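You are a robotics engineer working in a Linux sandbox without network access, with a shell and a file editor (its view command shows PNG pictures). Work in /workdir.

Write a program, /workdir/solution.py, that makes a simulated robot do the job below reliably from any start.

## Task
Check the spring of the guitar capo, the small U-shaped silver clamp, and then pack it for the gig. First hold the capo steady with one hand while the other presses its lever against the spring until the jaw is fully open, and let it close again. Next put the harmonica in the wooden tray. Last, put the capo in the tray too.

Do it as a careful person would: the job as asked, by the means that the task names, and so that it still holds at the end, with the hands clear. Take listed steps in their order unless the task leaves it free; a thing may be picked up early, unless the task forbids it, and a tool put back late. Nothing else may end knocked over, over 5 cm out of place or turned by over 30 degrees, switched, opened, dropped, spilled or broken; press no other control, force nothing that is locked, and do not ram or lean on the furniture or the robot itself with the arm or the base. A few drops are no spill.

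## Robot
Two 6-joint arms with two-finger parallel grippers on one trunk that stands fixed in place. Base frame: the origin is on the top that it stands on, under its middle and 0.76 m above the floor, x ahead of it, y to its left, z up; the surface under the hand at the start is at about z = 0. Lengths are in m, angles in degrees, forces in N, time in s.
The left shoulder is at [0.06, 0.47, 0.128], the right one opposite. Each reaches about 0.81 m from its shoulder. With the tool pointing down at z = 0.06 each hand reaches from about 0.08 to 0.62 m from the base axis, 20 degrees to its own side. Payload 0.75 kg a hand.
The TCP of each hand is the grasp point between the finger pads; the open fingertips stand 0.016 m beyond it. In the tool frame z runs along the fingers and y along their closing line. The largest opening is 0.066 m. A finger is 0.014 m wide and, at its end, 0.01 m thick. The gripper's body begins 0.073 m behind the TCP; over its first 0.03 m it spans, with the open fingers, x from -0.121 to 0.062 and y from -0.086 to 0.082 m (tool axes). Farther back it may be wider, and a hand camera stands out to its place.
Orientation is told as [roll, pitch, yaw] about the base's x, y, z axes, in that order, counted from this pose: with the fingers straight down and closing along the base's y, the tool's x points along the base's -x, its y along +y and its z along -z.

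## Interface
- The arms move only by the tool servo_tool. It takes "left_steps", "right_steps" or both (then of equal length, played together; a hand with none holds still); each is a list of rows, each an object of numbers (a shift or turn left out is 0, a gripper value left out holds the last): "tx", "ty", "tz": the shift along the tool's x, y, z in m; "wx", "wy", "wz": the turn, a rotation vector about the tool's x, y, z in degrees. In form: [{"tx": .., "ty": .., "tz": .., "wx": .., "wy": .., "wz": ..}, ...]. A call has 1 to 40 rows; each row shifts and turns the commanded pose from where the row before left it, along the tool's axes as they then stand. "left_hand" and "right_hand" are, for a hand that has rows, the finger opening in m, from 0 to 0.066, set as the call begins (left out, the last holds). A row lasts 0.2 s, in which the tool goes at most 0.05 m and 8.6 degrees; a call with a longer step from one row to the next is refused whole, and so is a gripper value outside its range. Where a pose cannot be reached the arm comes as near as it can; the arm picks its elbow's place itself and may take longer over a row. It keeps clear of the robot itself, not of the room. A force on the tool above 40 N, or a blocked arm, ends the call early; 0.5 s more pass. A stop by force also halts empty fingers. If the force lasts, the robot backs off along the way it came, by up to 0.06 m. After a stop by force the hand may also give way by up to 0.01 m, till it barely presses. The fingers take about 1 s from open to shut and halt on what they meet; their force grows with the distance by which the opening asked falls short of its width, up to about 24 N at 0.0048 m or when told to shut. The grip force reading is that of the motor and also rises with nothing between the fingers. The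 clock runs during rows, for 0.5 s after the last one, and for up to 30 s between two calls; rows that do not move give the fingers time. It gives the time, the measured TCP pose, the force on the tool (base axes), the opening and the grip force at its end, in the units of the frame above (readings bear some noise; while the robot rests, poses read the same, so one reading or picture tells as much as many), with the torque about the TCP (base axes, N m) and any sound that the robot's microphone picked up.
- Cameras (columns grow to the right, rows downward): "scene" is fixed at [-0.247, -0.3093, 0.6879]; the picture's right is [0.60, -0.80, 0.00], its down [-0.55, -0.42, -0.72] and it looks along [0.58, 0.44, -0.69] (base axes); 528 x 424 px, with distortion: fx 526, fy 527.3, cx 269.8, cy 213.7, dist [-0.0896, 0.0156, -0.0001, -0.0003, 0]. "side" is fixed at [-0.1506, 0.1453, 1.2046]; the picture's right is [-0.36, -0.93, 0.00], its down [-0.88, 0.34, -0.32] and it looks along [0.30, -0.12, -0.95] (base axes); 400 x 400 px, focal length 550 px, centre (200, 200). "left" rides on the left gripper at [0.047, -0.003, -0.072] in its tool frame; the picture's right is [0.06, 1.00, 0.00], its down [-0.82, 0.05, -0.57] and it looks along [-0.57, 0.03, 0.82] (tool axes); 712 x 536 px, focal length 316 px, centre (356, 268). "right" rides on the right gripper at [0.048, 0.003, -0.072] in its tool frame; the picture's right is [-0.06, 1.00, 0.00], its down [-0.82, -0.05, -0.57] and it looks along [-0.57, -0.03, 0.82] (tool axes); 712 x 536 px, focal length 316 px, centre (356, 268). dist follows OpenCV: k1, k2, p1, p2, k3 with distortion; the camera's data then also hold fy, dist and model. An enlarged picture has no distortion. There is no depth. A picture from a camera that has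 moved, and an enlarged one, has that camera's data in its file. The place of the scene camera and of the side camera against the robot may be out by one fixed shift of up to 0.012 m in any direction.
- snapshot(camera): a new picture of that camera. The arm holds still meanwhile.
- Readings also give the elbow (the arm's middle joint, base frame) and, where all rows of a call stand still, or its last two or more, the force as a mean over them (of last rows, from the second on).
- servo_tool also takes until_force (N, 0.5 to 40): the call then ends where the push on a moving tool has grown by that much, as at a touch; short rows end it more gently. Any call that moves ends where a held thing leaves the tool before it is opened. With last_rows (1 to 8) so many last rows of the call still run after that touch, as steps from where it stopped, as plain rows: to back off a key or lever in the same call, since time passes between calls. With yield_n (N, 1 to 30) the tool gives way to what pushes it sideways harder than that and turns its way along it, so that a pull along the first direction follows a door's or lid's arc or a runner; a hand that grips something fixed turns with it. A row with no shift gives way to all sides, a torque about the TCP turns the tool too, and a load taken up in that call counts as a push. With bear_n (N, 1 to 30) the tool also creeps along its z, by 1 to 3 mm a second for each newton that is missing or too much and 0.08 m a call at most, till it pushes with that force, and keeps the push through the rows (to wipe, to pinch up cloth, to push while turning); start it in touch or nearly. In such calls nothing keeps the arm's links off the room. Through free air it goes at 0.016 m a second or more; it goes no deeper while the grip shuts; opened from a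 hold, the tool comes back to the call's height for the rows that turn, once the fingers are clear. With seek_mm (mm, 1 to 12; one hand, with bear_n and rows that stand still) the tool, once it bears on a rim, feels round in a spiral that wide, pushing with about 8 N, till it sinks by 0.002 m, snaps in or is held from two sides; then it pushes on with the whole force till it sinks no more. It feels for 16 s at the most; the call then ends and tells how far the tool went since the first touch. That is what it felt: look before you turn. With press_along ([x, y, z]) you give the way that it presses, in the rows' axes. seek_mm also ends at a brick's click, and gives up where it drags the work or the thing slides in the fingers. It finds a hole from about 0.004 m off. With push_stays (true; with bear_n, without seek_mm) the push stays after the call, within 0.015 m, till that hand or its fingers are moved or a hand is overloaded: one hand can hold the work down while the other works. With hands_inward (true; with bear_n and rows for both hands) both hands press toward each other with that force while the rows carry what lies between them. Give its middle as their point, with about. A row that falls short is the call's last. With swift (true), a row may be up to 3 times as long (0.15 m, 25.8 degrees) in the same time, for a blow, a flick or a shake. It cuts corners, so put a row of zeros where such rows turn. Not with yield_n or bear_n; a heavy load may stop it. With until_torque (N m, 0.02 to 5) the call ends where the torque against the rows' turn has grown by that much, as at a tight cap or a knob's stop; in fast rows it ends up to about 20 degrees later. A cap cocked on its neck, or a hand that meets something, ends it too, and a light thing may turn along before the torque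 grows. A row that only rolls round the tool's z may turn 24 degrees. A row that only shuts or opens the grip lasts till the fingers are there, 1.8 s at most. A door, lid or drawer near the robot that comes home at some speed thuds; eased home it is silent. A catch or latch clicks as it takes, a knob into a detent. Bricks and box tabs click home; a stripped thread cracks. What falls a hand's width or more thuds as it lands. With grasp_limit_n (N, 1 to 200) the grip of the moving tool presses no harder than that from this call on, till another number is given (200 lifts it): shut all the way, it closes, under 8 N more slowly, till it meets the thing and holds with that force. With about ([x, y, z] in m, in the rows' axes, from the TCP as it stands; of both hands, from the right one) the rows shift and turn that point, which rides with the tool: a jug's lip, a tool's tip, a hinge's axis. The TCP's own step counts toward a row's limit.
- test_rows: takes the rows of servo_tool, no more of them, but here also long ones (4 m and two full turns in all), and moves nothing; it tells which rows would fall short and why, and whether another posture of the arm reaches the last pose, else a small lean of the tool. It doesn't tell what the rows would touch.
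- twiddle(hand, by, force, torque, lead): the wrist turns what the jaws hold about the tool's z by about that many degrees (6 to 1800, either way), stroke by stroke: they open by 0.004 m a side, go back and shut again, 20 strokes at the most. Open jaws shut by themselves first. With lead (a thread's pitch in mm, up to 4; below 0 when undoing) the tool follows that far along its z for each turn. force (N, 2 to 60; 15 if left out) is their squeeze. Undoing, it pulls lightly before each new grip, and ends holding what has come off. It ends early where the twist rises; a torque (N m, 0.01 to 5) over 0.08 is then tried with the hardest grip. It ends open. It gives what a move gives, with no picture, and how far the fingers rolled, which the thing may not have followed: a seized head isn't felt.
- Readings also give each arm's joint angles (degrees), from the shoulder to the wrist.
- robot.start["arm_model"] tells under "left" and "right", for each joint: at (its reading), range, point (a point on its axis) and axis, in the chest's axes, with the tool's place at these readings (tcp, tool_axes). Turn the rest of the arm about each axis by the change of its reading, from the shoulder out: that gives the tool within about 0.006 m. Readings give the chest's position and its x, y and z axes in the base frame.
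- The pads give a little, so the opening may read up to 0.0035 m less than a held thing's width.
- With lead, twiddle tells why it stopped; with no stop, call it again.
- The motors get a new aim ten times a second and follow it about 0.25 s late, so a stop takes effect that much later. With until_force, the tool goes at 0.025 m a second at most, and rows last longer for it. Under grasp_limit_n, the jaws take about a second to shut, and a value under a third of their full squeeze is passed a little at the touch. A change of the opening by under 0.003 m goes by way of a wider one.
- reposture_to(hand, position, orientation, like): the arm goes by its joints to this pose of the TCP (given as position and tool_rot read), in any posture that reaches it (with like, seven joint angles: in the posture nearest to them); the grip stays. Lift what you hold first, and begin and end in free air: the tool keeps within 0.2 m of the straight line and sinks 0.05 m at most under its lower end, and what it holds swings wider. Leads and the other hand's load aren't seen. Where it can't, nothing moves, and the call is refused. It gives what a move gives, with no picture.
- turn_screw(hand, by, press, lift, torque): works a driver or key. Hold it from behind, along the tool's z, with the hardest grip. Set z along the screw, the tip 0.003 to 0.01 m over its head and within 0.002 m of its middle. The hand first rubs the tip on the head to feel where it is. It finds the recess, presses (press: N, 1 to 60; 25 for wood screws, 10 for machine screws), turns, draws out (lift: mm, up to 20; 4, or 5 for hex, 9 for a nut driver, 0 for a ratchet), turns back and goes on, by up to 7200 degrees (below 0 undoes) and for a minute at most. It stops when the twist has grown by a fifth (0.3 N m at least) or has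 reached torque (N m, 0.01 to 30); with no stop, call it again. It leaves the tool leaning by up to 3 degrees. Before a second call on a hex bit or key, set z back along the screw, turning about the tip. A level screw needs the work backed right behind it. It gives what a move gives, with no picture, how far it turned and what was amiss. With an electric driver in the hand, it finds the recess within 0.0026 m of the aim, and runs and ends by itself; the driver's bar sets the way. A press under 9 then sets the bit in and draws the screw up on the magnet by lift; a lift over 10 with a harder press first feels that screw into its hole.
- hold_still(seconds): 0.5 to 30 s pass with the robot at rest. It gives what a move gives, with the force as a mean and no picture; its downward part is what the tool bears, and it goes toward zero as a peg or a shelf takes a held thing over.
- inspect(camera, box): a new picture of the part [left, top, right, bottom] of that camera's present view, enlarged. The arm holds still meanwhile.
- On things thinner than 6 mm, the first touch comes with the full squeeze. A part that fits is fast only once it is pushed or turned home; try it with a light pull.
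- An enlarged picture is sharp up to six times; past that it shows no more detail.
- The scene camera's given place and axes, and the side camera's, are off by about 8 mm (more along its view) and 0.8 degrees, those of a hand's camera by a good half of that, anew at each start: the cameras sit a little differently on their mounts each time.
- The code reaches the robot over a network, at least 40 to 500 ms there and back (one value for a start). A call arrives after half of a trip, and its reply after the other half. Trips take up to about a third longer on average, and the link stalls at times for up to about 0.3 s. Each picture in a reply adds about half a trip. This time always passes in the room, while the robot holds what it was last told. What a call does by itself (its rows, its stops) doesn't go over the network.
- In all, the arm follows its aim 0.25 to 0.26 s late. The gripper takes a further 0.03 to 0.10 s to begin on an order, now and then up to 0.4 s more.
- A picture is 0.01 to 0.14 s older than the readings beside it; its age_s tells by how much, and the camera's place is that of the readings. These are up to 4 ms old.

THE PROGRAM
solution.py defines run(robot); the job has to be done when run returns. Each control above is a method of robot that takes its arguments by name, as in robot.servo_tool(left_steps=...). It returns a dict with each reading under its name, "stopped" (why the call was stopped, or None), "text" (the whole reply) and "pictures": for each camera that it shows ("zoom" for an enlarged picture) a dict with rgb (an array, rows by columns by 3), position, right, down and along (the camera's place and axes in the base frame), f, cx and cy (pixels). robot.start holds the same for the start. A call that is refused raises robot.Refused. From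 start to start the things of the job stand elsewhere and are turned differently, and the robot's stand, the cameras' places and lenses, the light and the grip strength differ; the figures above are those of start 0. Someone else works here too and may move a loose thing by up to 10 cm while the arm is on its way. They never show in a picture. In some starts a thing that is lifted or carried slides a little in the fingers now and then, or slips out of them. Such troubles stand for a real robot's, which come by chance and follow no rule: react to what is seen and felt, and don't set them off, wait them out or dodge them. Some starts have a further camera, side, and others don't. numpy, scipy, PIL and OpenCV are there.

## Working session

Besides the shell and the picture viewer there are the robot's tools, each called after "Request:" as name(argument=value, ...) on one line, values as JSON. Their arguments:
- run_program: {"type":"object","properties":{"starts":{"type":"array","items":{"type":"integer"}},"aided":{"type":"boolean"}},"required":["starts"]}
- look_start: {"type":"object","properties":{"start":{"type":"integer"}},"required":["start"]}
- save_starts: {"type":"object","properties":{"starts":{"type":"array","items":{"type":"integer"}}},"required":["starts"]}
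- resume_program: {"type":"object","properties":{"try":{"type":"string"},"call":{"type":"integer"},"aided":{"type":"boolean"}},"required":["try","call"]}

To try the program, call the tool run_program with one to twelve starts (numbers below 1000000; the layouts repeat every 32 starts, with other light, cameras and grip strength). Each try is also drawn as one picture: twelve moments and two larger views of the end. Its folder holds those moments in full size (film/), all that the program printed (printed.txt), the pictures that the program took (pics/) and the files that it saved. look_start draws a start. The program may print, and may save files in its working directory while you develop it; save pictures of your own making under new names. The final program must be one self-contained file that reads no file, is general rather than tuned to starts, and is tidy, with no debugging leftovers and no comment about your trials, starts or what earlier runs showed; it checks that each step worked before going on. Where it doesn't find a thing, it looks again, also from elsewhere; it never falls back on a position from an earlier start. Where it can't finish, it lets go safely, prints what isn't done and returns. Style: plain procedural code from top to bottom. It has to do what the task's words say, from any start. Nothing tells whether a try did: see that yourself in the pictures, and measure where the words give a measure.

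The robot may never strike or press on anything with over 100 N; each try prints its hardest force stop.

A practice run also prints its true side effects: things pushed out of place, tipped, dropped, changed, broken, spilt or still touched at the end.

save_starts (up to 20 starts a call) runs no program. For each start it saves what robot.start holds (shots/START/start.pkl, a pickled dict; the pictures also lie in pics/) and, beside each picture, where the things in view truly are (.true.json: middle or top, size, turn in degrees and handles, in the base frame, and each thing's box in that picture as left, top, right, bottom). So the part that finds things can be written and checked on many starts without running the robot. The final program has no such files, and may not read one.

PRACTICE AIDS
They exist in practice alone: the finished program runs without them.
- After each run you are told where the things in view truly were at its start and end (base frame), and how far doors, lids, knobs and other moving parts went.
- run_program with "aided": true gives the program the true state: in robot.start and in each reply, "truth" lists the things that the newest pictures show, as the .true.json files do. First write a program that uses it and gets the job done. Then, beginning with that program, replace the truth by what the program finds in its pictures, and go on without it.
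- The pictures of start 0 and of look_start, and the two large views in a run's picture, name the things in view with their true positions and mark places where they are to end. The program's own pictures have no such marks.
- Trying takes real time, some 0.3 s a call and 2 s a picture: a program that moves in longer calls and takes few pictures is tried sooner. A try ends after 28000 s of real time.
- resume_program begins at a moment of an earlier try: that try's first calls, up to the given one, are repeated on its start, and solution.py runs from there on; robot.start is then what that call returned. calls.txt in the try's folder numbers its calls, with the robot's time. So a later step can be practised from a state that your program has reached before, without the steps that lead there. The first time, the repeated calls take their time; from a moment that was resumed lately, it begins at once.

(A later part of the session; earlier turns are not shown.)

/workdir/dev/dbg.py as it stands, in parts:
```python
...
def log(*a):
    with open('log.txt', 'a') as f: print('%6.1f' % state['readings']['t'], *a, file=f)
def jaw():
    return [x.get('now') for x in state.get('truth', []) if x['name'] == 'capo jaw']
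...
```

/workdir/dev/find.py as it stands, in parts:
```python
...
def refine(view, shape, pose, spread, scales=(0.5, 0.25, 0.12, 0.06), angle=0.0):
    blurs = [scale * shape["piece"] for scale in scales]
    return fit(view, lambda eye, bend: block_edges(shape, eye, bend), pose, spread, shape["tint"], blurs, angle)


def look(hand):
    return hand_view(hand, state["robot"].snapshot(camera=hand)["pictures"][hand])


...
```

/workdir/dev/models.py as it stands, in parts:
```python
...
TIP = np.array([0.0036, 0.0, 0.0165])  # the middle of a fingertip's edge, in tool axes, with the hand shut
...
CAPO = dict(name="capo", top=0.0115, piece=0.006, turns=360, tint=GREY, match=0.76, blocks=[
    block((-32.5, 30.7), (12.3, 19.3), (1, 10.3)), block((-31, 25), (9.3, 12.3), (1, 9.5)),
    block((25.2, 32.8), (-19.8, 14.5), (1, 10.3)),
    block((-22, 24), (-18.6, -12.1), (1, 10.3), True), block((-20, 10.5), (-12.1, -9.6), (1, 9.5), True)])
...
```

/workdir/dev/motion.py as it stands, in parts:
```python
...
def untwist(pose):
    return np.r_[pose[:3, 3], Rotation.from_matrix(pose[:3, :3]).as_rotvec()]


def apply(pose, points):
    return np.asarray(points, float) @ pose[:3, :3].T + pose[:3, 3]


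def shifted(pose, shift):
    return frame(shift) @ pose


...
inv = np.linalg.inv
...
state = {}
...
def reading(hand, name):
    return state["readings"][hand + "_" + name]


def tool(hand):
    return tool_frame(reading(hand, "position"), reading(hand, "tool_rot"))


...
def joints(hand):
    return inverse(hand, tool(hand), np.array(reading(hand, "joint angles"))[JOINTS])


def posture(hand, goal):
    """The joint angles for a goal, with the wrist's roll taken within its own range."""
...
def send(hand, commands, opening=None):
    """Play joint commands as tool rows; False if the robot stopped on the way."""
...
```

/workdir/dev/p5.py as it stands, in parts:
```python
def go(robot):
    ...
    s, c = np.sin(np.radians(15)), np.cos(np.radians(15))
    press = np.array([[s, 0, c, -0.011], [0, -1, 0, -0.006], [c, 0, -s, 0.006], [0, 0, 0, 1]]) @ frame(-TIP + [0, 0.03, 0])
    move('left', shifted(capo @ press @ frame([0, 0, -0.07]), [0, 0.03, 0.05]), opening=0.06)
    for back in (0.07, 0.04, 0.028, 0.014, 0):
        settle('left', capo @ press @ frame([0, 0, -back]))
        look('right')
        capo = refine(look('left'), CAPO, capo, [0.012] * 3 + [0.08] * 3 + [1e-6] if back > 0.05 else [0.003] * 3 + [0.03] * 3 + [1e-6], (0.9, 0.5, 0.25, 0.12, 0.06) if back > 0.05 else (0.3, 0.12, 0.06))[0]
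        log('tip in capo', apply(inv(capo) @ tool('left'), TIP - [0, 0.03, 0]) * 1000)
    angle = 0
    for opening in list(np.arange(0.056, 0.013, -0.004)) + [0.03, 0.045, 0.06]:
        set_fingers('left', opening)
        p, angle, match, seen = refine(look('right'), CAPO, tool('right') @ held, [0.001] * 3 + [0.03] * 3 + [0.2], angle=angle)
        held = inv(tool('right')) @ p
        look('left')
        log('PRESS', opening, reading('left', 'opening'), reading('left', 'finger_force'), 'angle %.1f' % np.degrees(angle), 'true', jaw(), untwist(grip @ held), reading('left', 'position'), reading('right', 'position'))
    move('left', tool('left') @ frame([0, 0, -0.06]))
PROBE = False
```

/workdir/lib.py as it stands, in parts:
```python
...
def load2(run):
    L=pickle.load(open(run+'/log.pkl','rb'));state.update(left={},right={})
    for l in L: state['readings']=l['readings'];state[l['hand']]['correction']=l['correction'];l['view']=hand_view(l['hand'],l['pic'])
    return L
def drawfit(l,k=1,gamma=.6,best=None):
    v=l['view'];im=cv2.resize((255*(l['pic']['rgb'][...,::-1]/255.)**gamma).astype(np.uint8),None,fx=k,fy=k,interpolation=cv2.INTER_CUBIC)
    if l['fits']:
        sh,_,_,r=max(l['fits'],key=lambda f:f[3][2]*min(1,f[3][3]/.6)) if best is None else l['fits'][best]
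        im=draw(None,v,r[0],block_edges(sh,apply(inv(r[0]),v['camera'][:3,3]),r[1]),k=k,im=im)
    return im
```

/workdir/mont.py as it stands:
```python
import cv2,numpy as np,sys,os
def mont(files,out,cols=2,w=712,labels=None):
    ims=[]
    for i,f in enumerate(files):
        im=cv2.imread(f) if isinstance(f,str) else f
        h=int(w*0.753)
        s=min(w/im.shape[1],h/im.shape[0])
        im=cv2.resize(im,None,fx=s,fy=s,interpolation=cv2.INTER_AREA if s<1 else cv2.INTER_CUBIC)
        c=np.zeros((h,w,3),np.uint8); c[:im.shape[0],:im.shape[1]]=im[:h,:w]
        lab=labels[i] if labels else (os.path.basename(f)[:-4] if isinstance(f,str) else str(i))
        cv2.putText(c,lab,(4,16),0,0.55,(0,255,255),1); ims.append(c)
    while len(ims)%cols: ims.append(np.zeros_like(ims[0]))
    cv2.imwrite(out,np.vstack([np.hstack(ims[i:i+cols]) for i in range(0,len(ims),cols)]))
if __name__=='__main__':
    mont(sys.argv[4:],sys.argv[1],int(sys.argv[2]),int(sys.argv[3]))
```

```bash
cd /workdir; tail -n +18 runs/008_start0/log.txt | grep -v "match 0.[0-6].* seen 1" | cut -c1-230
```

```text
  26.6   move right [ 357.8 -140.9   58.8] err [ 0.7 -0.1  1.4] 0.3 F [3.2, 3.2, 6.8] open 0.0502 
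  28.1   move right [ 357.8 -140.9   58.8] err [ 0.6 -0.  -0.3] 0.0 F [1.7, 0.7, 4.7] open 0.0502 
  28.1    fit 3 capo [ 337.7 -143.4   -1.2] [  0.   -0.2 -35.8] jaw 0.0 match 0.83 seen 0.95
  28.1    fit 3 capo [ 337.8 -143.5   -1.3] [  0.2  -0.4 -35.7] jaw 0.0 match 0.84 seen 0.95
  32.3   move right [ 357.  -139.6   34.8] err [ 0.6  0.7 -0.2] 0.1 F [3.1, 2.7, 5.9] open 0.02 
  32.3    fit 4 capo [ 337.5 -143.3   -2. ] [ -0.9  -1.9 -35.3] jaw -0.0 match 0.85 seen 0.79
  32.3    fit 4 capo [ 350.3 -153.1   -4.9] [  1.8   0.3 144.2] jaw -0.0 match 0.63 seen 0.75
  32.3    fit 4 capo [ 331.3 -139.1   -4.9] [  0.7   0.1 143.6] jaw 0.0 match 0.59 seen 0.88
  32.3    fit 4 capo [ 354.5 -120.6   -3.6] [  0.7   1.1 146.2] jaw 0.0 match 0.40 seen 0.89
  36.4   move right [ 356.7 -139.1   18.5] err [-0.1  0.2 -0. ] 0.3 F [3.6, 3.2, 6.4] open 0.02 
  39.0 shut 0.0088 24.0
  40.9   move right [ 356.1 -138.9   67.6] err [-1.5 -1.5 -3.6] 0.5 F [-2.5, -2.0, -9.6] open 0.0088 
  40.9    fit 6 capo [ 335.4 -144.7   44.2] [ -2.1  -1.2 -36.3] jaw 0.0 match 0.86 seen 0.54
  40.9 held [ 0.0005 -0.0001 -0.0005 -0.0267 -0.0211 -0.0123]
  45.6   move right [434.1 -81.6  60.7] err [0.2 1.6 2.4] 0.4 F [2.6, 2.0, 5.0] open 0.0088 
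  45.6    fit 7 capo [420.8 -57.8  53.1] [  4.3  28.5 -88.5] jaw 0.0 match 0.93 seen 0.55
  45.6 held [-0.0004  0.0005 -0.0002  0.0343 -0.0478  0.006 ]
  51.9   move left [381.1  44.5 168.2] err [ 0.9  0.9 -0. ] 0.4 F [13.7, -11.3, 0.5] open 0.0599 
  54.1   move left [381.1  14.5 118.2] err [-2.4  0.  -2.1] 0.7 F [-9.3, 10.8, 0.1] open 0.0599 
  55.6   move left [381.1  14.5 118.2] err [ 0.3  0.6 -0.9] 0.3 F [-8.8, 7.3, -2.2] open 0.0599 
  57.0   move left [381.1  14.5 118.2] err [ 0.8 -0.9  1.3] 0.3 F [-1.4, 1.9, -2.4] open 0.0599 
  58.6   move left [381.1  14.5 118.2] err [-0.  -1.7  2.2] 0.3 F [-0.3, -2.4, -2.2] open 0.0599 
  60.1   move left [381.1  14.5 118.2] err [ 1.3 -0.2  1.7] 0.4 F [6.7, -7.5, -1.0] open 0.0599 
  60.1    fit 9 capo [411.7 -64.4  44.1] [  2.4  33.4 -94.7] jaw 0.0 match 0.88 seen 1.00
  60.1 tip in capo [-91.274   -3.202   22.8865]
  62.8   move left [379.  -14.6  93.7] err [-0.6  1.1 -2.7] 0.6 F [-12.3, 13.5, -0.8] open 0.0599 
  64.3   move left [379.  -14.6  93.7] err [ 0.3 -0.  -0.3] 0.2 F [-8.2, 7.8, -1.4] open 0.0599 
  64.3    fit 11 capo [415.  -63.4  43.4] [  1.6  32.9 -95.3] jaw -0.0 match 0.83 seen 0.92
  64.3 tip in capo [-48.5367  -9.4633  17.834 ]
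  66.5   move left [382.4 -21.2  84.2] err [ 0.4  0.2 -0.5] 0.0 F [-13.4, 12.5, -0.8] open 0.0599 
  66.5    fit 13 capo [415.3 -63.7  43.3] [  1.8  32.8 -95.4] jaw -0.0 match 0.82 seen 0.89
  66.5 tip in capo [-38.2607  -5.9801  12.8384]
  68.7   move left [382.  -30.7  73.5] err [0.6 0.6 0.1] 0.1 F [-7.0, 9.4, 2.9] open 0.0599 
  68.7    fit 15 capo [416.  -64.3  43.1] [  1.8  32.7 -95.5] jaw -0.0 match 0.80 seen 0.85
  68.7 tip in capo [-25.708   -6.1649   9.3167]
  70.9   move left [381.9 -40.6  62.9] err [ 0.9  1.7 -1.3] 0.5 F [-11.5, 13.1, 3.1] open 0.0599 
  72.4   move left [381.9 -40.6  62.9] err [-0.3 -0.5 -0.6] 0.2 F [14.7, -14.1, -3.1] open 0.0599 
  72.4    fit 17 capo [416.8 -64.8  42.3] [  1.3  32.7 -95.7] jaw 0.0 match 0.78 seen 0.74
  72.4 tip in capo [-10.8745  -7.2278   6.2328]
  75.2    fit 18 capo [420.6 -60.2  47.6] [  3.6  29.1 -89.3] jaw -0.4 match 0.91 seen 0.57
  75.2 PRESS 0.056 0.0559 0.4 angle -0.4 true [-0.0] [-0.0002  0.0007 -0.0001  0.0348 -0.0332  0.0016] [0.3812, -0.0409, 0.0623] [0.4339, -0.0822, 0.0576]
  78.0    fit 20 capo [419.7 -59.8  47. ] [  3.3  29.2 -89.2] jaw -0.4 match 0.90 seen 0.57
  78.0 PRESS 0.052000000000000005 0.0523 0.7 angle -0.4 true [-0.0] [ 0.0001  0.0007 -0.0003  0.0296 -0.0291  0.0031] [0.3826, -0.0399, 0.0621] [0.433, -0.0815, 0.0573]
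  81.1    fit 22 capo [419.1 -59.5  46.8] [  3.2  29.7 -88.9] jaw -0.2 match 0.89 seen 0.56
  81.1 PRESS 0.04800000000000001 0.0488 1.3 angle -0.2 true [-0.0] [ 0.0004  0.0008 -0.0003  0.0266 -0.0212  0.0061] [0.3834, -0.0398, 0.0629] [0.4324, -0.081, 0.0573]
  84.1    fit 24 capo [418.2 -58.6  46.4] [  4.   29.9 -88.5] jaw 0.5 match 0.91 seen 0.55
  84.1 PRESS 0.04400000000000001 0.0444 1.1 angle 0.5 true [-0.0] [ 0.0003  0.0009 -0.0005  0.04   -0.0163  0.0099] [0.3843, -0.0394, 0.0637] [0.4314, -0.0802, 0.057]
  87.1    fit 26 capo [417.2 -58.3  46.5] [  3.7  29.8 -88.5] jaw -0.2 match 0.91 seen 0.55
  87.1 PRESS 0.040000000000000015 0.0409 1.2 angle -0.2 true [-0.0] [ 0.0001  0.0006 -0.0001  0.0366 -0.018   0.0088] [0.3851, -0.0386, 0.0645] [0.4308, -0.0799, 0.0566]
  90.1    fit 28 capo [416.1 -57.7  46.1] [  3.5  29.9 -88.4] jaw -0.3 match 0.92 seen 0.55
  90.1 PRESS 0.03600000000000002 0.0365 1.4 angle -0.3 true [-0.0] [ 0.0001  0.0005 -0.0001  0.0329 -0.0179  0.0089] [0.3862, -0.0382, 0.0651] [0.4299, -0.0793, 0.0563]
  93.2    fit 30 capo [415.4 -57.5  46.3] [  3.2  29.9 -88.3] jaw -0.4 match 0.93 seen 0.55
  93.2 PRESS 0.03200000000000002 0.0332 1.8 angle -0.4 true [-0.0] [ 0.0003  0.0004 -0.0001  0.0302 -0.0166  0.0082] [0.3871, -0.038, 0.0656] [0.4293, -0.0788, 0.0565]
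  96.2    fit 32 capo [414.7 -56.9  45.8] [  3.4  29.8 -88.2] jaw -0.3 match 0.92 seen 0.55
  96.2 PRESS 0.028000000000000025 0.0288 2.0 angle -0.3 true [-0.0] [ 0.0002  0.0006 -0.0003  0.0335 -0.0191  0.0087] [0.388, -0.0377, 0.0663] [0.4285, -0.0784, 0.0561]
  99.2    fit 34 capo [413.8 -56.8  45.2] [  3.5  29.6 -88. ] jaw -0.2 match 0.92 seen 0.56
  99.2 PRESS 0.024000000000000028 0.025 1.8 angle -0.2 true [-0.0] [ 0.0004  0.0003 -0.0003  0.0373 -0.0204  0.0095] [0.3894, -0.0372, 0.0668] [0.4279, -0.0781, 0.0556]
 102.2    fit 36 capo [413.1 -56.5  44.8] [  3.5  29.5 -87.8] jaw -0.1 match 0.91 seen 0.56
 102.2 PRESS 0.02000000000000003 0.021 2.2 angle -0.1 true [-0.0] [ 0.0006  0.0003 -0.0002  0.0358 -0.0214  0.0115] [0.3903, -0.0366, 0.0677] [0.4272, -0.0776, 0.0553]
 105.2    fit 38 capo [412.2 -56.3  44.7] [  3.3  29.3 -87.3] jaw -0.2 match 0.91 seen 0.56
 105.2 PRESS 0.016000000000000035 0.017 3.3 angle -0.2 true [-0.0] [ 0.0004  0.0002 -0.0001  0.0299 -0.0262  0.0173] [0.3912, -0.0364, 0.0687] [0.4265, -0.0774, 0.0549]
 108.2    fit 40 capo [414.7 -58.2  44.6] [  2.9  29.5 -87.8] jaw -0.4 match 0.89 seen 0.56
 108.2 PRESS 0.03 0.0307 1.4 angle -0.4 true [-0.0] [ 0.0004  0.0006  0.      0.0245 -0.0229  0.0159] [0.3869, -0.0392, 0.0689] [0.4285, -0.0794, 0.0548]
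 111.1    fit 42 capo [417.1 -59.6  44.4] [  3.5  29.9 -88.6] jaw 0.4 match 0.90 seen 0.55
 111.1 PRESS 0.045 0.0452 1.0 angle 0.4 true [-0.0] [ 0.0005  0.0004 -0.0006  0.0376 -0.0152  0.0108] [0.3825, -0.0397, 0.0686] [0.4309, -0.0811, 0.0551]
 114.1    fit 44 capo [418.5 -59.9  44.3] [  4.2  29.5 -88.8] jaw 0.6 match 0.87 seen 0.57
 114.1 PRESS 0.06 0.0602 0.0 angle 0.6 true [-0.0] [ 0.0003  0.0007 -0.0007  0.0502 -0.0216  0.0096] [0.3815, -0.041, 0.0696] [0.432, -0.0817, 0.055]
 117.0   move left [384.4  -0.3 113.6] err [-1.7 -1.   0.5] 0.3 F [12.2, -13.5, -4.0] open 0.0602 
```

```bash
cd /workdir; python3 - <<'E'
from lib import *
L=load2('runs/008_start0')
for i in range(17,45,2):
    r=L[i]['readings'];print(r['left_opening'],r['left_finger_force'],r['left_ft_force'],r['right_ft_force'],np.round(np.array(r['left_joint angles'])-L[17]['readings']['left_joint angles'],1),np.round(np.array(r['right_joint angles'])-L[17]['readings']['right_joint angles'],1))
mont([drawfit(L[i]) for i in (9,17,18,38,39,13)],'pics/m.png',3,640)
E
```

```text
0.0599 0.1 [14.7, -14.1, -3.1] [-1.7, -1.6, 2.4] [0. 0. 0. 0. 0. 0. 0.] [0. 0. 0. 0. 0. 0. 0.]
0.0559 0.4 [14.7, -15.6, -3.2] [-2.4, -0.1, 2.1] [ 0.  -0.1  0.   0.3  0.4 -0.2 -0.5] [0.  0.  0.  0.1 0.  0.  0. ]
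0.0523 0.7 [12.6, -11.7, -3.8] [-2.2, -1.1, 1.7] [ 0.  -0.2  0.   0.4 -0.1 -0.4  0. ] [0.1 0.1 0.  0.1 0.  0.  0. ]
0.0488 1.3 [6.4, -6.3, -5.2] [-3.0, -1.6, 0.9] [-0.1 -0.3  0.   0.4 -0.1 -0.6  0. ] [0.2 0.1 0.  0.1 0.  0.  0. ]
0.0444 1.1 [5.4, -4.6, -5.7] [-3.0, -0.7, 1.2] [-0.2 -0.4  0.   0.4 -0.1 -0.6  0. ] [0.3 0.1 0.  0.1 0.1 0.  0. ]
0.0409 1.2 [7.2, -5.6, -4.2] [-4.1, -0.3, 1.9] [-0.3 -0.5  0.   0.4 -0.1 -0.5  0. ] [0.4 0.1 0.  0.1 0.1 0.1 0. ]
0.0365 1.4 [10.1, -5.5, -4.2] [-3.7, 0.2, 1.0] [-0.4 -0.6  0.   0.5 -0.1 -0.6  0. ] [ 0.5  0.2  0.   0.1  0.1  0.1 -0.1]
0.0332 1.8 [10.9, -6.8, -3.6] [-4.8, 0.0, 1.7] [-0.4 -0.6  0.   0.5 -0.1 -0.8  0. ] [ 0.6  0.2  0.   0.1  0.2  0.2 -0.1]
0.0288 2.0 [9.1, -7.1, -2.7] [-3.8, -0.3, 0.8] [-0.5 -0.7  0.   0.6  0.  -0.9 -0.4] [ 0.6  0.2  0.   0.1  0.2  0.2 -0.1]
0.025 1.8 [9.4, -5.0, -3.1] [-4.9, 0.4, 1.2] [-0.6 -0.8  0.   0.6  0.  -0.9 -0.2] [ 0.7  0.2  0.   0.2  0.2  0.2 -0.2]
0.021 2.2 [5.7, -0.2, -3.1] [-5.3, -0.8, 0.6] [-0.7 -0.8  0.   0.5 -0.2 -0.9 -0.1] [ 0.8  0.2  0.   0.2  0.2  0.3 -0.3]
0.017 3.3 [12.5, -7.2, -1.5] [-6.1, -0.7, 0.2] [-0.8 -0.9  0.   0.5  0.1 -1.  -0.3] [ 0.9  0.2  0.   0.2  0.2  0.3 -0.3]
0.0307 1.4 [11.9, -8.4, -2.4] [-5.1, -0.9, 0.6] [-0.3 -0.9  0.   0.6  0.1 -1.1 -0.3] [ 0.6  0.3  0.   0.2  0.2  0.3 -0.2]
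0.0452 1.0 [-0.6, 1.7, -3.3] [-3.4, -0.9, 0.9] [ 0.  -1.   0.   0.6 -0.3 -0.5 -0.1] [ 0.3  0.3  0.   0.2  0.1  0.2 -0.1]
```

View /workdir/pics/m.png

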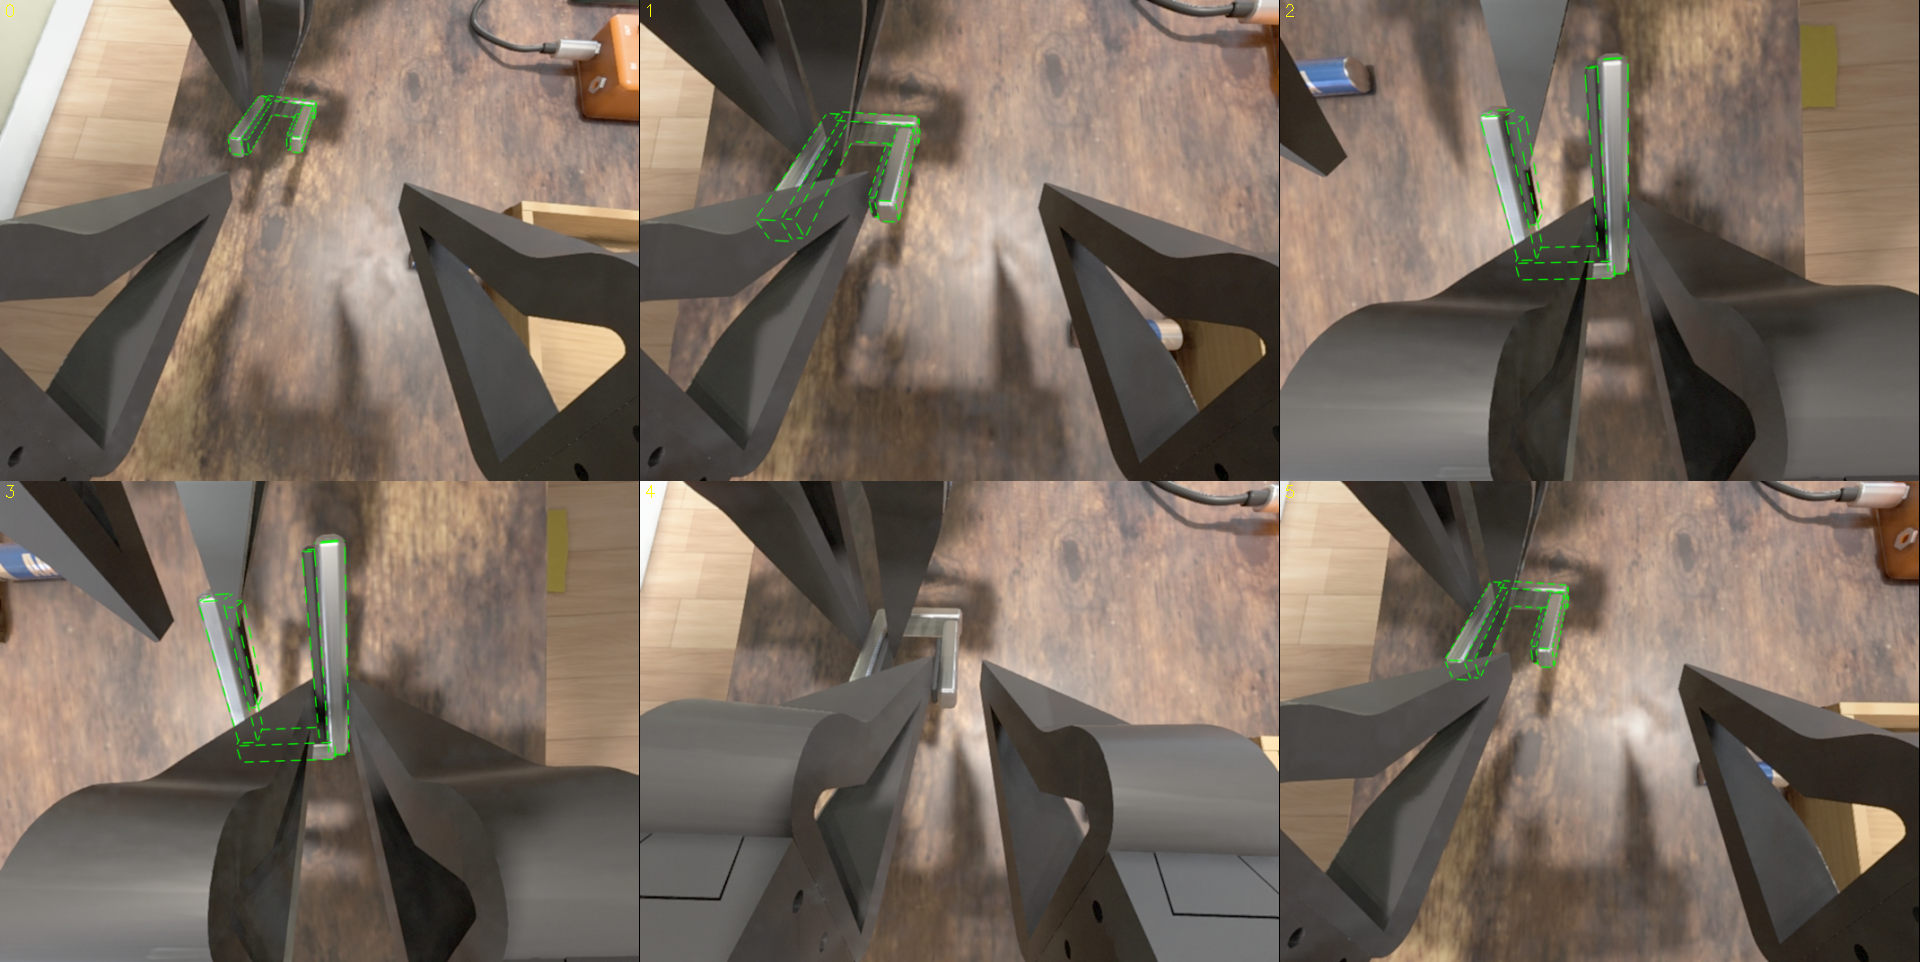

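```bash
cd /workdir
python3 - <<'E'
s=open('dev/p5.py').read()
a=s.index("    angle = 0\n");b=s.index("PROBE = False")
s=s[:a]+'''    angle = 0
    steady, aim = tool('right'), tool('left')
    f0 = np.array(reading('right', 'ft_force'))
    for step in range(22):
        tip = apply(inv(capo) @ tool('left'), TIP - [0, 0.03, 0])
        want = np.array([-0.011, tip[1] - 0.005, 0.006])
        aim[:3, 3] = tool('left')[:3, 3] + capo[:3, :3] @ (want - tip)
        before = tool('right')
        for hand, goal in (('left', aim), ('right', steady)):
            arm = state[hand]
            d = posture(hand, goal) - joints(hand)
            send(hand, [arm['command'] + d * k for k in (0.5, 1, 1)])
        p, angle, match, seen = refine(look('right'), CAPO, tool('right') @ held, [0.001] * 3 + [0.03, 0.03, 0.06] + [0.15], angle=angle)
        held = inv(tool('right')) @ p
        capo, a2, m2, s2 = refine(look('left'), CAPO, shifted(capo, tool('right')[:3, 3] - before[:3, 3]), [0.002] * 3 + [0.02] * 3 + [0.03], (0.3, 0.12, 0.06), angle=angle)
        log('PRESS', step, 'angle %.1f %.1f' % (np.degrees(angle), np.degrees(a2)), 'true', jaw(), 'F', np.round(reading('right', 'ft_force') - f0, 1), 'open', reading('right', 'opening'), reading('left', 'opening'), reading('left', 'finger_force'), 'held', np.round(untwist(grip @ held) * 1000, 0), 'tip', np.round(apply(inv(capo) @ tool('left'), TIP - [0, 0.03, 0]) * 1000, 1), 'R', np.round((tool('right') - steady)[:3, 3] * 1000, 1))
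        if angle > np.radians(24.5) or reading('right', 'opening') > 0.013: break
'''+s[b:]
open('dev/p5.py','w').write(s)
E
cat dev/motion.py dev/vision.py dev/models.py dev/find.py dev/dbg.py dev/p5.py > solution.py; python3 -c "import solution"
```

```text
(no output)
```

Request:
run_program(starts=[0], aided=true)

```text
start 0: the program ran to its end; ended at 158 s after 141 calls; force stops 0; side effects: capo is still touched; picture: runs/009_start0/film.png
truly, at the start (base frame, m): guitar capo middle [0.336, -0.143, 0.006], turned -36.0 degrees; capo jaw middle [0.328, -0.154, 0.006], turned to -0.0 degrees (shut 0.0, open 25.0); harmonica middle [0.209, 0.177, 0.011], turned 50.0 degrees; wooden tray top [0.17, 0.03, 0.006], turned 0.0 degrees; patch lead middle [0.258, -0.225, 0.011]; aa battery middle [0.3, 0.0, 0.007], turned 0.0 degrees; patch lead plug middle [0.199, -0.181, 0.018], turned -90.0 degrees; drive gain knob middle [0.166, -0.148, 0.043], turned to 135.0 degrees (shut 0.0, open 270.0); drive tone knob middle [0.166, -0.182, 0.043], turned to 135.0 degrees (shut 0.0, open 270.0); patch lead plug middle [0.199, -0.269, 0.018], turned -90.0 degrees; wooden tray middle [0.17, 0.03, 0.023], turned 0.0 degrees; echo time knob middle [0.166, -0.268, 0.043], turned to 135.0 degrees (shut 0.0, open 270.0); echo mix knob middle [0.166, -0.302, 0.043], turned to 135.0 degrees (shut 0.0, open 270.0); drive pedal middle [0.13, -0.165, 0.018], turned -90.0 degrees; drive pedal footswitch middle [0.094, -0.165, 0.046], slid to -0.0 (shut 0.0, open 0.002); echo pedal middle [0.13, -0.285, 0.018], turned -90.0 degrees
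truly, at the end (base frame, m): guitar capo middle [0.422, -0.067, 0.055], turned -91.0 degrees; capo jaw middle [0.408, -0.066, 0.055], turned to -0.0 degrees (shut 0.0, open 25.0); harmonica middle [0.209, 0.177, 0.011], turned 50.0 degrees; wooden tray top [0.17, 0.03, 0.006], turned 0.0 degrees; aa battery middle [0.3, 0.0, 0.007], turned 0.0 degrees; wooden tray middle [0.17, 0.03, 0.023], turned 0.0 degrees; drive gain knob middle [0.166, -0.148, 0.043], turned to 135.0 degrees (shut 0.0, open 270.0); patch lead plug middle [0.199, -0.181, 0.018], turned -90.0 degrees; drive tone knob middle [0.166, -0.182, 0.043], turned to 135.0 degrees (shut 0.0, open 270.0); patch lead middle [0.258, -0.225, 0.011]; drive pedal middle [0.13, -0.165, 0.018], turned -90.0 degrees; drive pedal footswitch middle [0.094, -0.165, 0.046], slid to -0.0 (shut 0.0, open 0.002); patch lead plug middle [0.199, -0.269, 0.018], turned -90.0 degrees; echo time knob middle [0.166, -0.268, 0.043], turned to 135.0 degrees (shut 0.0, open 270.0); echo mix knob middle [0.166, -0.302, 0.043], turned to 135.0 degrees (shut 0.0, open 270.0); echo pedal middle [0.13, -0.285, 0.018], turned -90.0 degrees
truly, parts that move: capo jaw turns from 0 (shut) to 25 (open) degrees: -0 at the start, -0 to 14 on the way, -0 at the end; drive gain knob turns from 0 (shut) to 270 (open) degrees: 135 at the start, 135 to 135 on the way, 135 at the end; drive tone knob turns from 0 (shut) to 270 (open) degrees: 135 at the start, 135 to 135 on the way, 135 at the end; echo time knob turns from 0 (shut) to 270 (open) degrees: 135 at the start, 135 to 135 on the way, 135 at the end; echo mix knob turns from 0 (shut) to 270 (open) degrees: 135 at the start, 135 to 135 on the way, 135 at the end; drive pedal footswitch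 slides from 0 (shut) to 2 (open) mm: -0 at the start, -0 to -0 on the way, -0 at the end; power strip switch turns from -12 (shut) to 12 (open) degrees: 12 at the start, 12 to 12 on the way, 12 at the end
```

```bash
cd /workdir; grep PRESS runs/009_start0/log.txt | cut -c1-230
```

```text
  85.5 PRESS 0 angle -0.4 -0.1 true [-0.0] F [-2.6 -3.  -0.6] open 0.009 0.0601 0.1 held [ -0.   1.  -0.  34. -28.  -1.] tip [-12.3  -7.3   7. ] R [ 0.   0.  -0.1]
  89.1 PRESS 1 angle -0.4 0.2 true [-0.0] F [-5.2 -1.6 -1.6] open 0.009 0.0604 0.8 held [ -0.   1.  -0.  31. -27.   2.] tip [-12.1  -9.3   6.9] R [-0.6  0.5 -0.4]
  92.6 PRESS 2 angle -0.4 0.2 true [-0.0] F [2.  3.6 1.4] open 0.009 0.0608 1.7 held [  0.   1.  -0.  29. -22.   2.] tip [-12.9  -9.7   7.3] R [-2.   1.6 -0.2]
  96.0 PRESS 3 angle -0.6 0.4 true [-0.0] F [-10.2   0.2  -1.4] open 0.009 0.0613 2.7 held [  1.   0.  -0.  21. -18.   8.] tip [-13.1 -10.5   7.7] R [-3.2  2.5 -0.7]
  99.4 PRESS 4 angle -0.9 0.4 true [-0.0] F [-6.8  4.2 -0.4] open 0.0091 0.0615 3.7 held [  0.   1.   0.  15. -17.  12.] tip [-13.4 -10.5   7.6] R [-4.1  2.7 -0.8]
 102.8 PRESS 5 angle -0.2 1.1 true [0.9] F [-8.7  3.8 -0.3] open 0.0091 0.0622 5.0 held [  0.   0.   0.  14. -16.  17.] tip [-13.4 -11.4   7.2] R [-4.   2.5 -1.1]
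 106.3 PRESS 6 angle 2.7 4.4 true [4.5] F [-9.7  4.7 -0.9] open 0.0091 0.0624 6.0 held [  0.   0.   0.   9. -17.  22.] tip [-14.2 -13.9   5.4] R [-3.3  1.9 -1.4]
 109.8 PRESS 7 angle 6.7 8.1 true [8.3] F [-1.  12.5  0.3] open 0.0091 0.0627 6.1 held [  0.   0.   0.   5. -17.  25.] tip [-14.1 -16.4   5.4] R [-1.2  1.5 -1.2]
 113.4 PRESS 8 angle 10.0 11.8 true [11.7] F [-10.3   6.2  -2.1] open 0.0091 0.0628 7.3 held [  0.   0.   0.   2. -19.  34.] tip [-15.4 -19.3   5.2] R [-0.3  0.2 -1.7]
 116.9 PRESS 9 angle 12.4 13.9 true [14.0] F [-15.3   0.4  -4.8] open 0.0091 0.0627 6.9 held [  0.  -0.   0.   3. -21.  45.] tip [-17.  -21.2   6. ] R [-0.3 -1.9 -2.1]
 120.5 PRESS 10 angle -0.4 -0.2 true [-0.0] F [ 0.1  0.4 -4.8] open 0.0093 0.0601 0.0 held [  2.   1.  -0.   3. -36. -12.] tip [  4.6 -61.3  14.7] R [ 4.2 -0.4  1.2]
 124.0 PRESS 11 angle 0.1 -0.6 true [-0.0] F [ 3.3 -0.1 -2.9] open 0.0093 0.0601 0.1 held [  2.   1.  -1.  -1. -46.  -5.] tip [ -5.1 -62.2 -10.5] R [0.7 0.3 1.4]
 127.5 PRESS 12 angle 0.3 -0.6 true [-0.0] F [ 9.7  5.9 -1.8] open 0.0093 0.0601 0.1 held [  3.   1.  -1.  -1. -58.  -3.] tip [-11.5 -66.4   7.3] R [0.5 0.6 1.7]
 131.0 PRESS 13 angle 0.4 -0.5 true [-0.0] F [11.2  8.   0.3] open 0.0093 0.0601 0.1 held [  2.   1.  -2.  -1. -68.  -3.] tip [-11.8 -70.8   5.4] R [0.5 0.8 1.7]
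 134.6 PRESS 14 angle 0.5 -0.2 true [-0.0] F [11.3  7.1  0. ] open 0.0093 0.0601 0.0 held [  2.   1.  -1.  13. -92.   3.] tip [-11.1 -75.1   7.6] R [-0.1  0.9  0.2]
 138.1 PRESS 15 angle 0.6 -0.2 true [-0.0] F [-1.8 -0.2 -4.1] open 0.0093 0.0601 0.1 held [  2.   1.  -1.  16. -99.   0.] tip [-11.7 -78.1   5.2] R [-2.3  0.  -0.3]
 141.3 PRESS 16 angle 0.5 0.5 true [-0.0] F [-0.8 -1.7 -2.2] open 0.0093 0.0601 0.1 held [   1.    1.   -1.   20. -100.    1.] tip [-12.7 -84.1   6.1] R [-0.7 -1.4 -0.8]
 144.5 PRESS 17 angle 0.8 0.8 true [-0.0] F [-10.   -6.8  -3.8] open 0.0093 0.0601 0.1 held [   2.    1.   -1.   28. -101.    4.] tip [ -9.5 -88.8   6. ] R [ 0.3 -0.1  0.9]
 147.8 PRESS 18 angle 0.4 0.7 true [-0.0] F [-3.7 -2.5 -1.6] open 0.0093 0.0601 0.0 held [  2.   1.  -2.  38. -94.   6.] tip [ -9.9 -94.7   5.4] R [0.9 0.3 2.1]
 151.0 PRESS 19 angle 0.8 0.9 true [-0.0] F [-3.4 -0.5 -0.8] open 0.0093 0.0601 0.0 held [  2.   1.  -2.  55. -93.   5.] tip [-10.3 -99.    6.2] R [0.3 1.5 2.5]
 154.3 PRESS 20 angle 1.0 1.1 true [-0.0] F [-2.  -1.1 -0.2] open 0.0093 0.0601 0.0 held [  1.   1.  -2.  62. -98.   5.] tip [ -12.4 -105.6    5.4] R [0.7 0.3 1.5]
 157.5 PRESS 21 angle 1.1 1.0 true [-0.0] F [2.3 2.5 1.8] open 0.0093 0.0601 0.1 held [  2.   1.  -2.  72. -95.   7.] tip [ -11.8 -109.     4.9] R [0.5 0.2 1.1]
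```

```bash
cd /workdir; python3 - <<'E'
from lib import *
L=load2('runs/009_start0')
ims=[]
for st in (5,8,9):
    ims.append(drawfit(L[18+2*st],3,.5)[100:900,500:1400])
for st in (5,8,9):
    ims.append(drawfit(L[19+2*st],3,.5)[250:950,400:1300])
mont(ims,'pics/m.png',3,640)
for i in range(18,42,2):
    r=L[i]['readings'];print(r['left_position'],r['left_tool_rot'],r['left_ft_force'],r['right_position'],r['right_tool_rot'],r['right_ft_force'])
E
```

```text
[0.3808, -0.0412, 0.0633] [-1.5, 42.3, 82.6] [13.9, -14.8, -3.3] [0.4334, -0.083, 0.0572] [1.4, 31.1, -89.7] [-4.0, -4.4, 0.3]
[0.3781, -0.0411, 0.0628] [-1.7, 42.3, 82.7] [14.9, -14.3, -3.6] [0.4328, -0.0825, 0.0569] [1.3, 31.1, -89.6] [-6.6, -3.0, -0.7]
[0.3762, -0.0399, 0.063] [-1.8, 42.3, 82.7] [16.3, -14.4, -2.6] [0.4314, -0.0814, 0.0571] [1.2, 31.1, -89.4] [0.6, 2.2, 2.3]
[0.3741, -0.0391, 0.0629] [-1.6, 42.6, 82.5] [15.3, -11.3, -4.1] [0.4302, -0.0805, 0.0566] [1.1, 31.0, -89.3] [-11.6, -1.2, -0.5]
[0.3733, -0.0388, 0.0628] [-1.6, 42.3, 82.7] [20.5, -14.3, -3.8] [0.4293, -0.0803, 0.0565] [1.1, 31.1, -89.0] [-8.2, 2.8, 0.5]
[0.3723, -0.0385, 0.0623] [-1.7, 42.5, 82.8] [21.5, -15.6, -2.0] [0.4294, -0.0805, 0.0562] [0.9, 31.1, -89.4] [-10.1, 2.4, 0.6]
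[0.3705, -0.0373, 0.0614] [-1.6, 42.4, 83.0] [22.9, -14.1, -2.6] [0.4301, -0.0811, 0.0559] [1.0, 31.0, -89.4] [-11.1, 3.3, 0.0]
[0.3697, -0.0375, 0.0613] [-1.6, 42.4, 83.0] [18.5, -6.5, -2.6] [0.4322, -0.0815, 0.0561] [1.5, 31.1, -89.3] [-2.4, 11.1, 1.2]
[0.3679, -0.0378, 0.0612] [-1.4, 42.1, 83.0] [13.2, -0.7, -3.2] [0.4331, -0.0828, 0.0556] [1.5, 31.0, -89.4] [-11.7, 4.8, -1.2]
[0.3657, -0.0388, 0.0614] [-1.5, 42.1, 82.6] [19.2, -3.1, -0.3] [0.4331, -0.0849, 0.0552] [1.2, 30.9, -89.6] [-16.7, -1.0, -3.9]
[0.3311, -0.0569, 0.0608] [-0.8, 42.3, 79.4] [-0.9, 2.9, 0.2] [0.4376, -0.0834, 0.0585] [1.7, 31.5, -90.2] [-1.3, -1.0, -3.9]
[0.3252, -0.0373, 0.0444] [0.2, 41.0, 83.5] [11.8, -13.4, -3.6] [0.4341, -0.0827, 0.0587] [1.4, 31.2, -89.7] [1.9, -1.5, -2.0]
```

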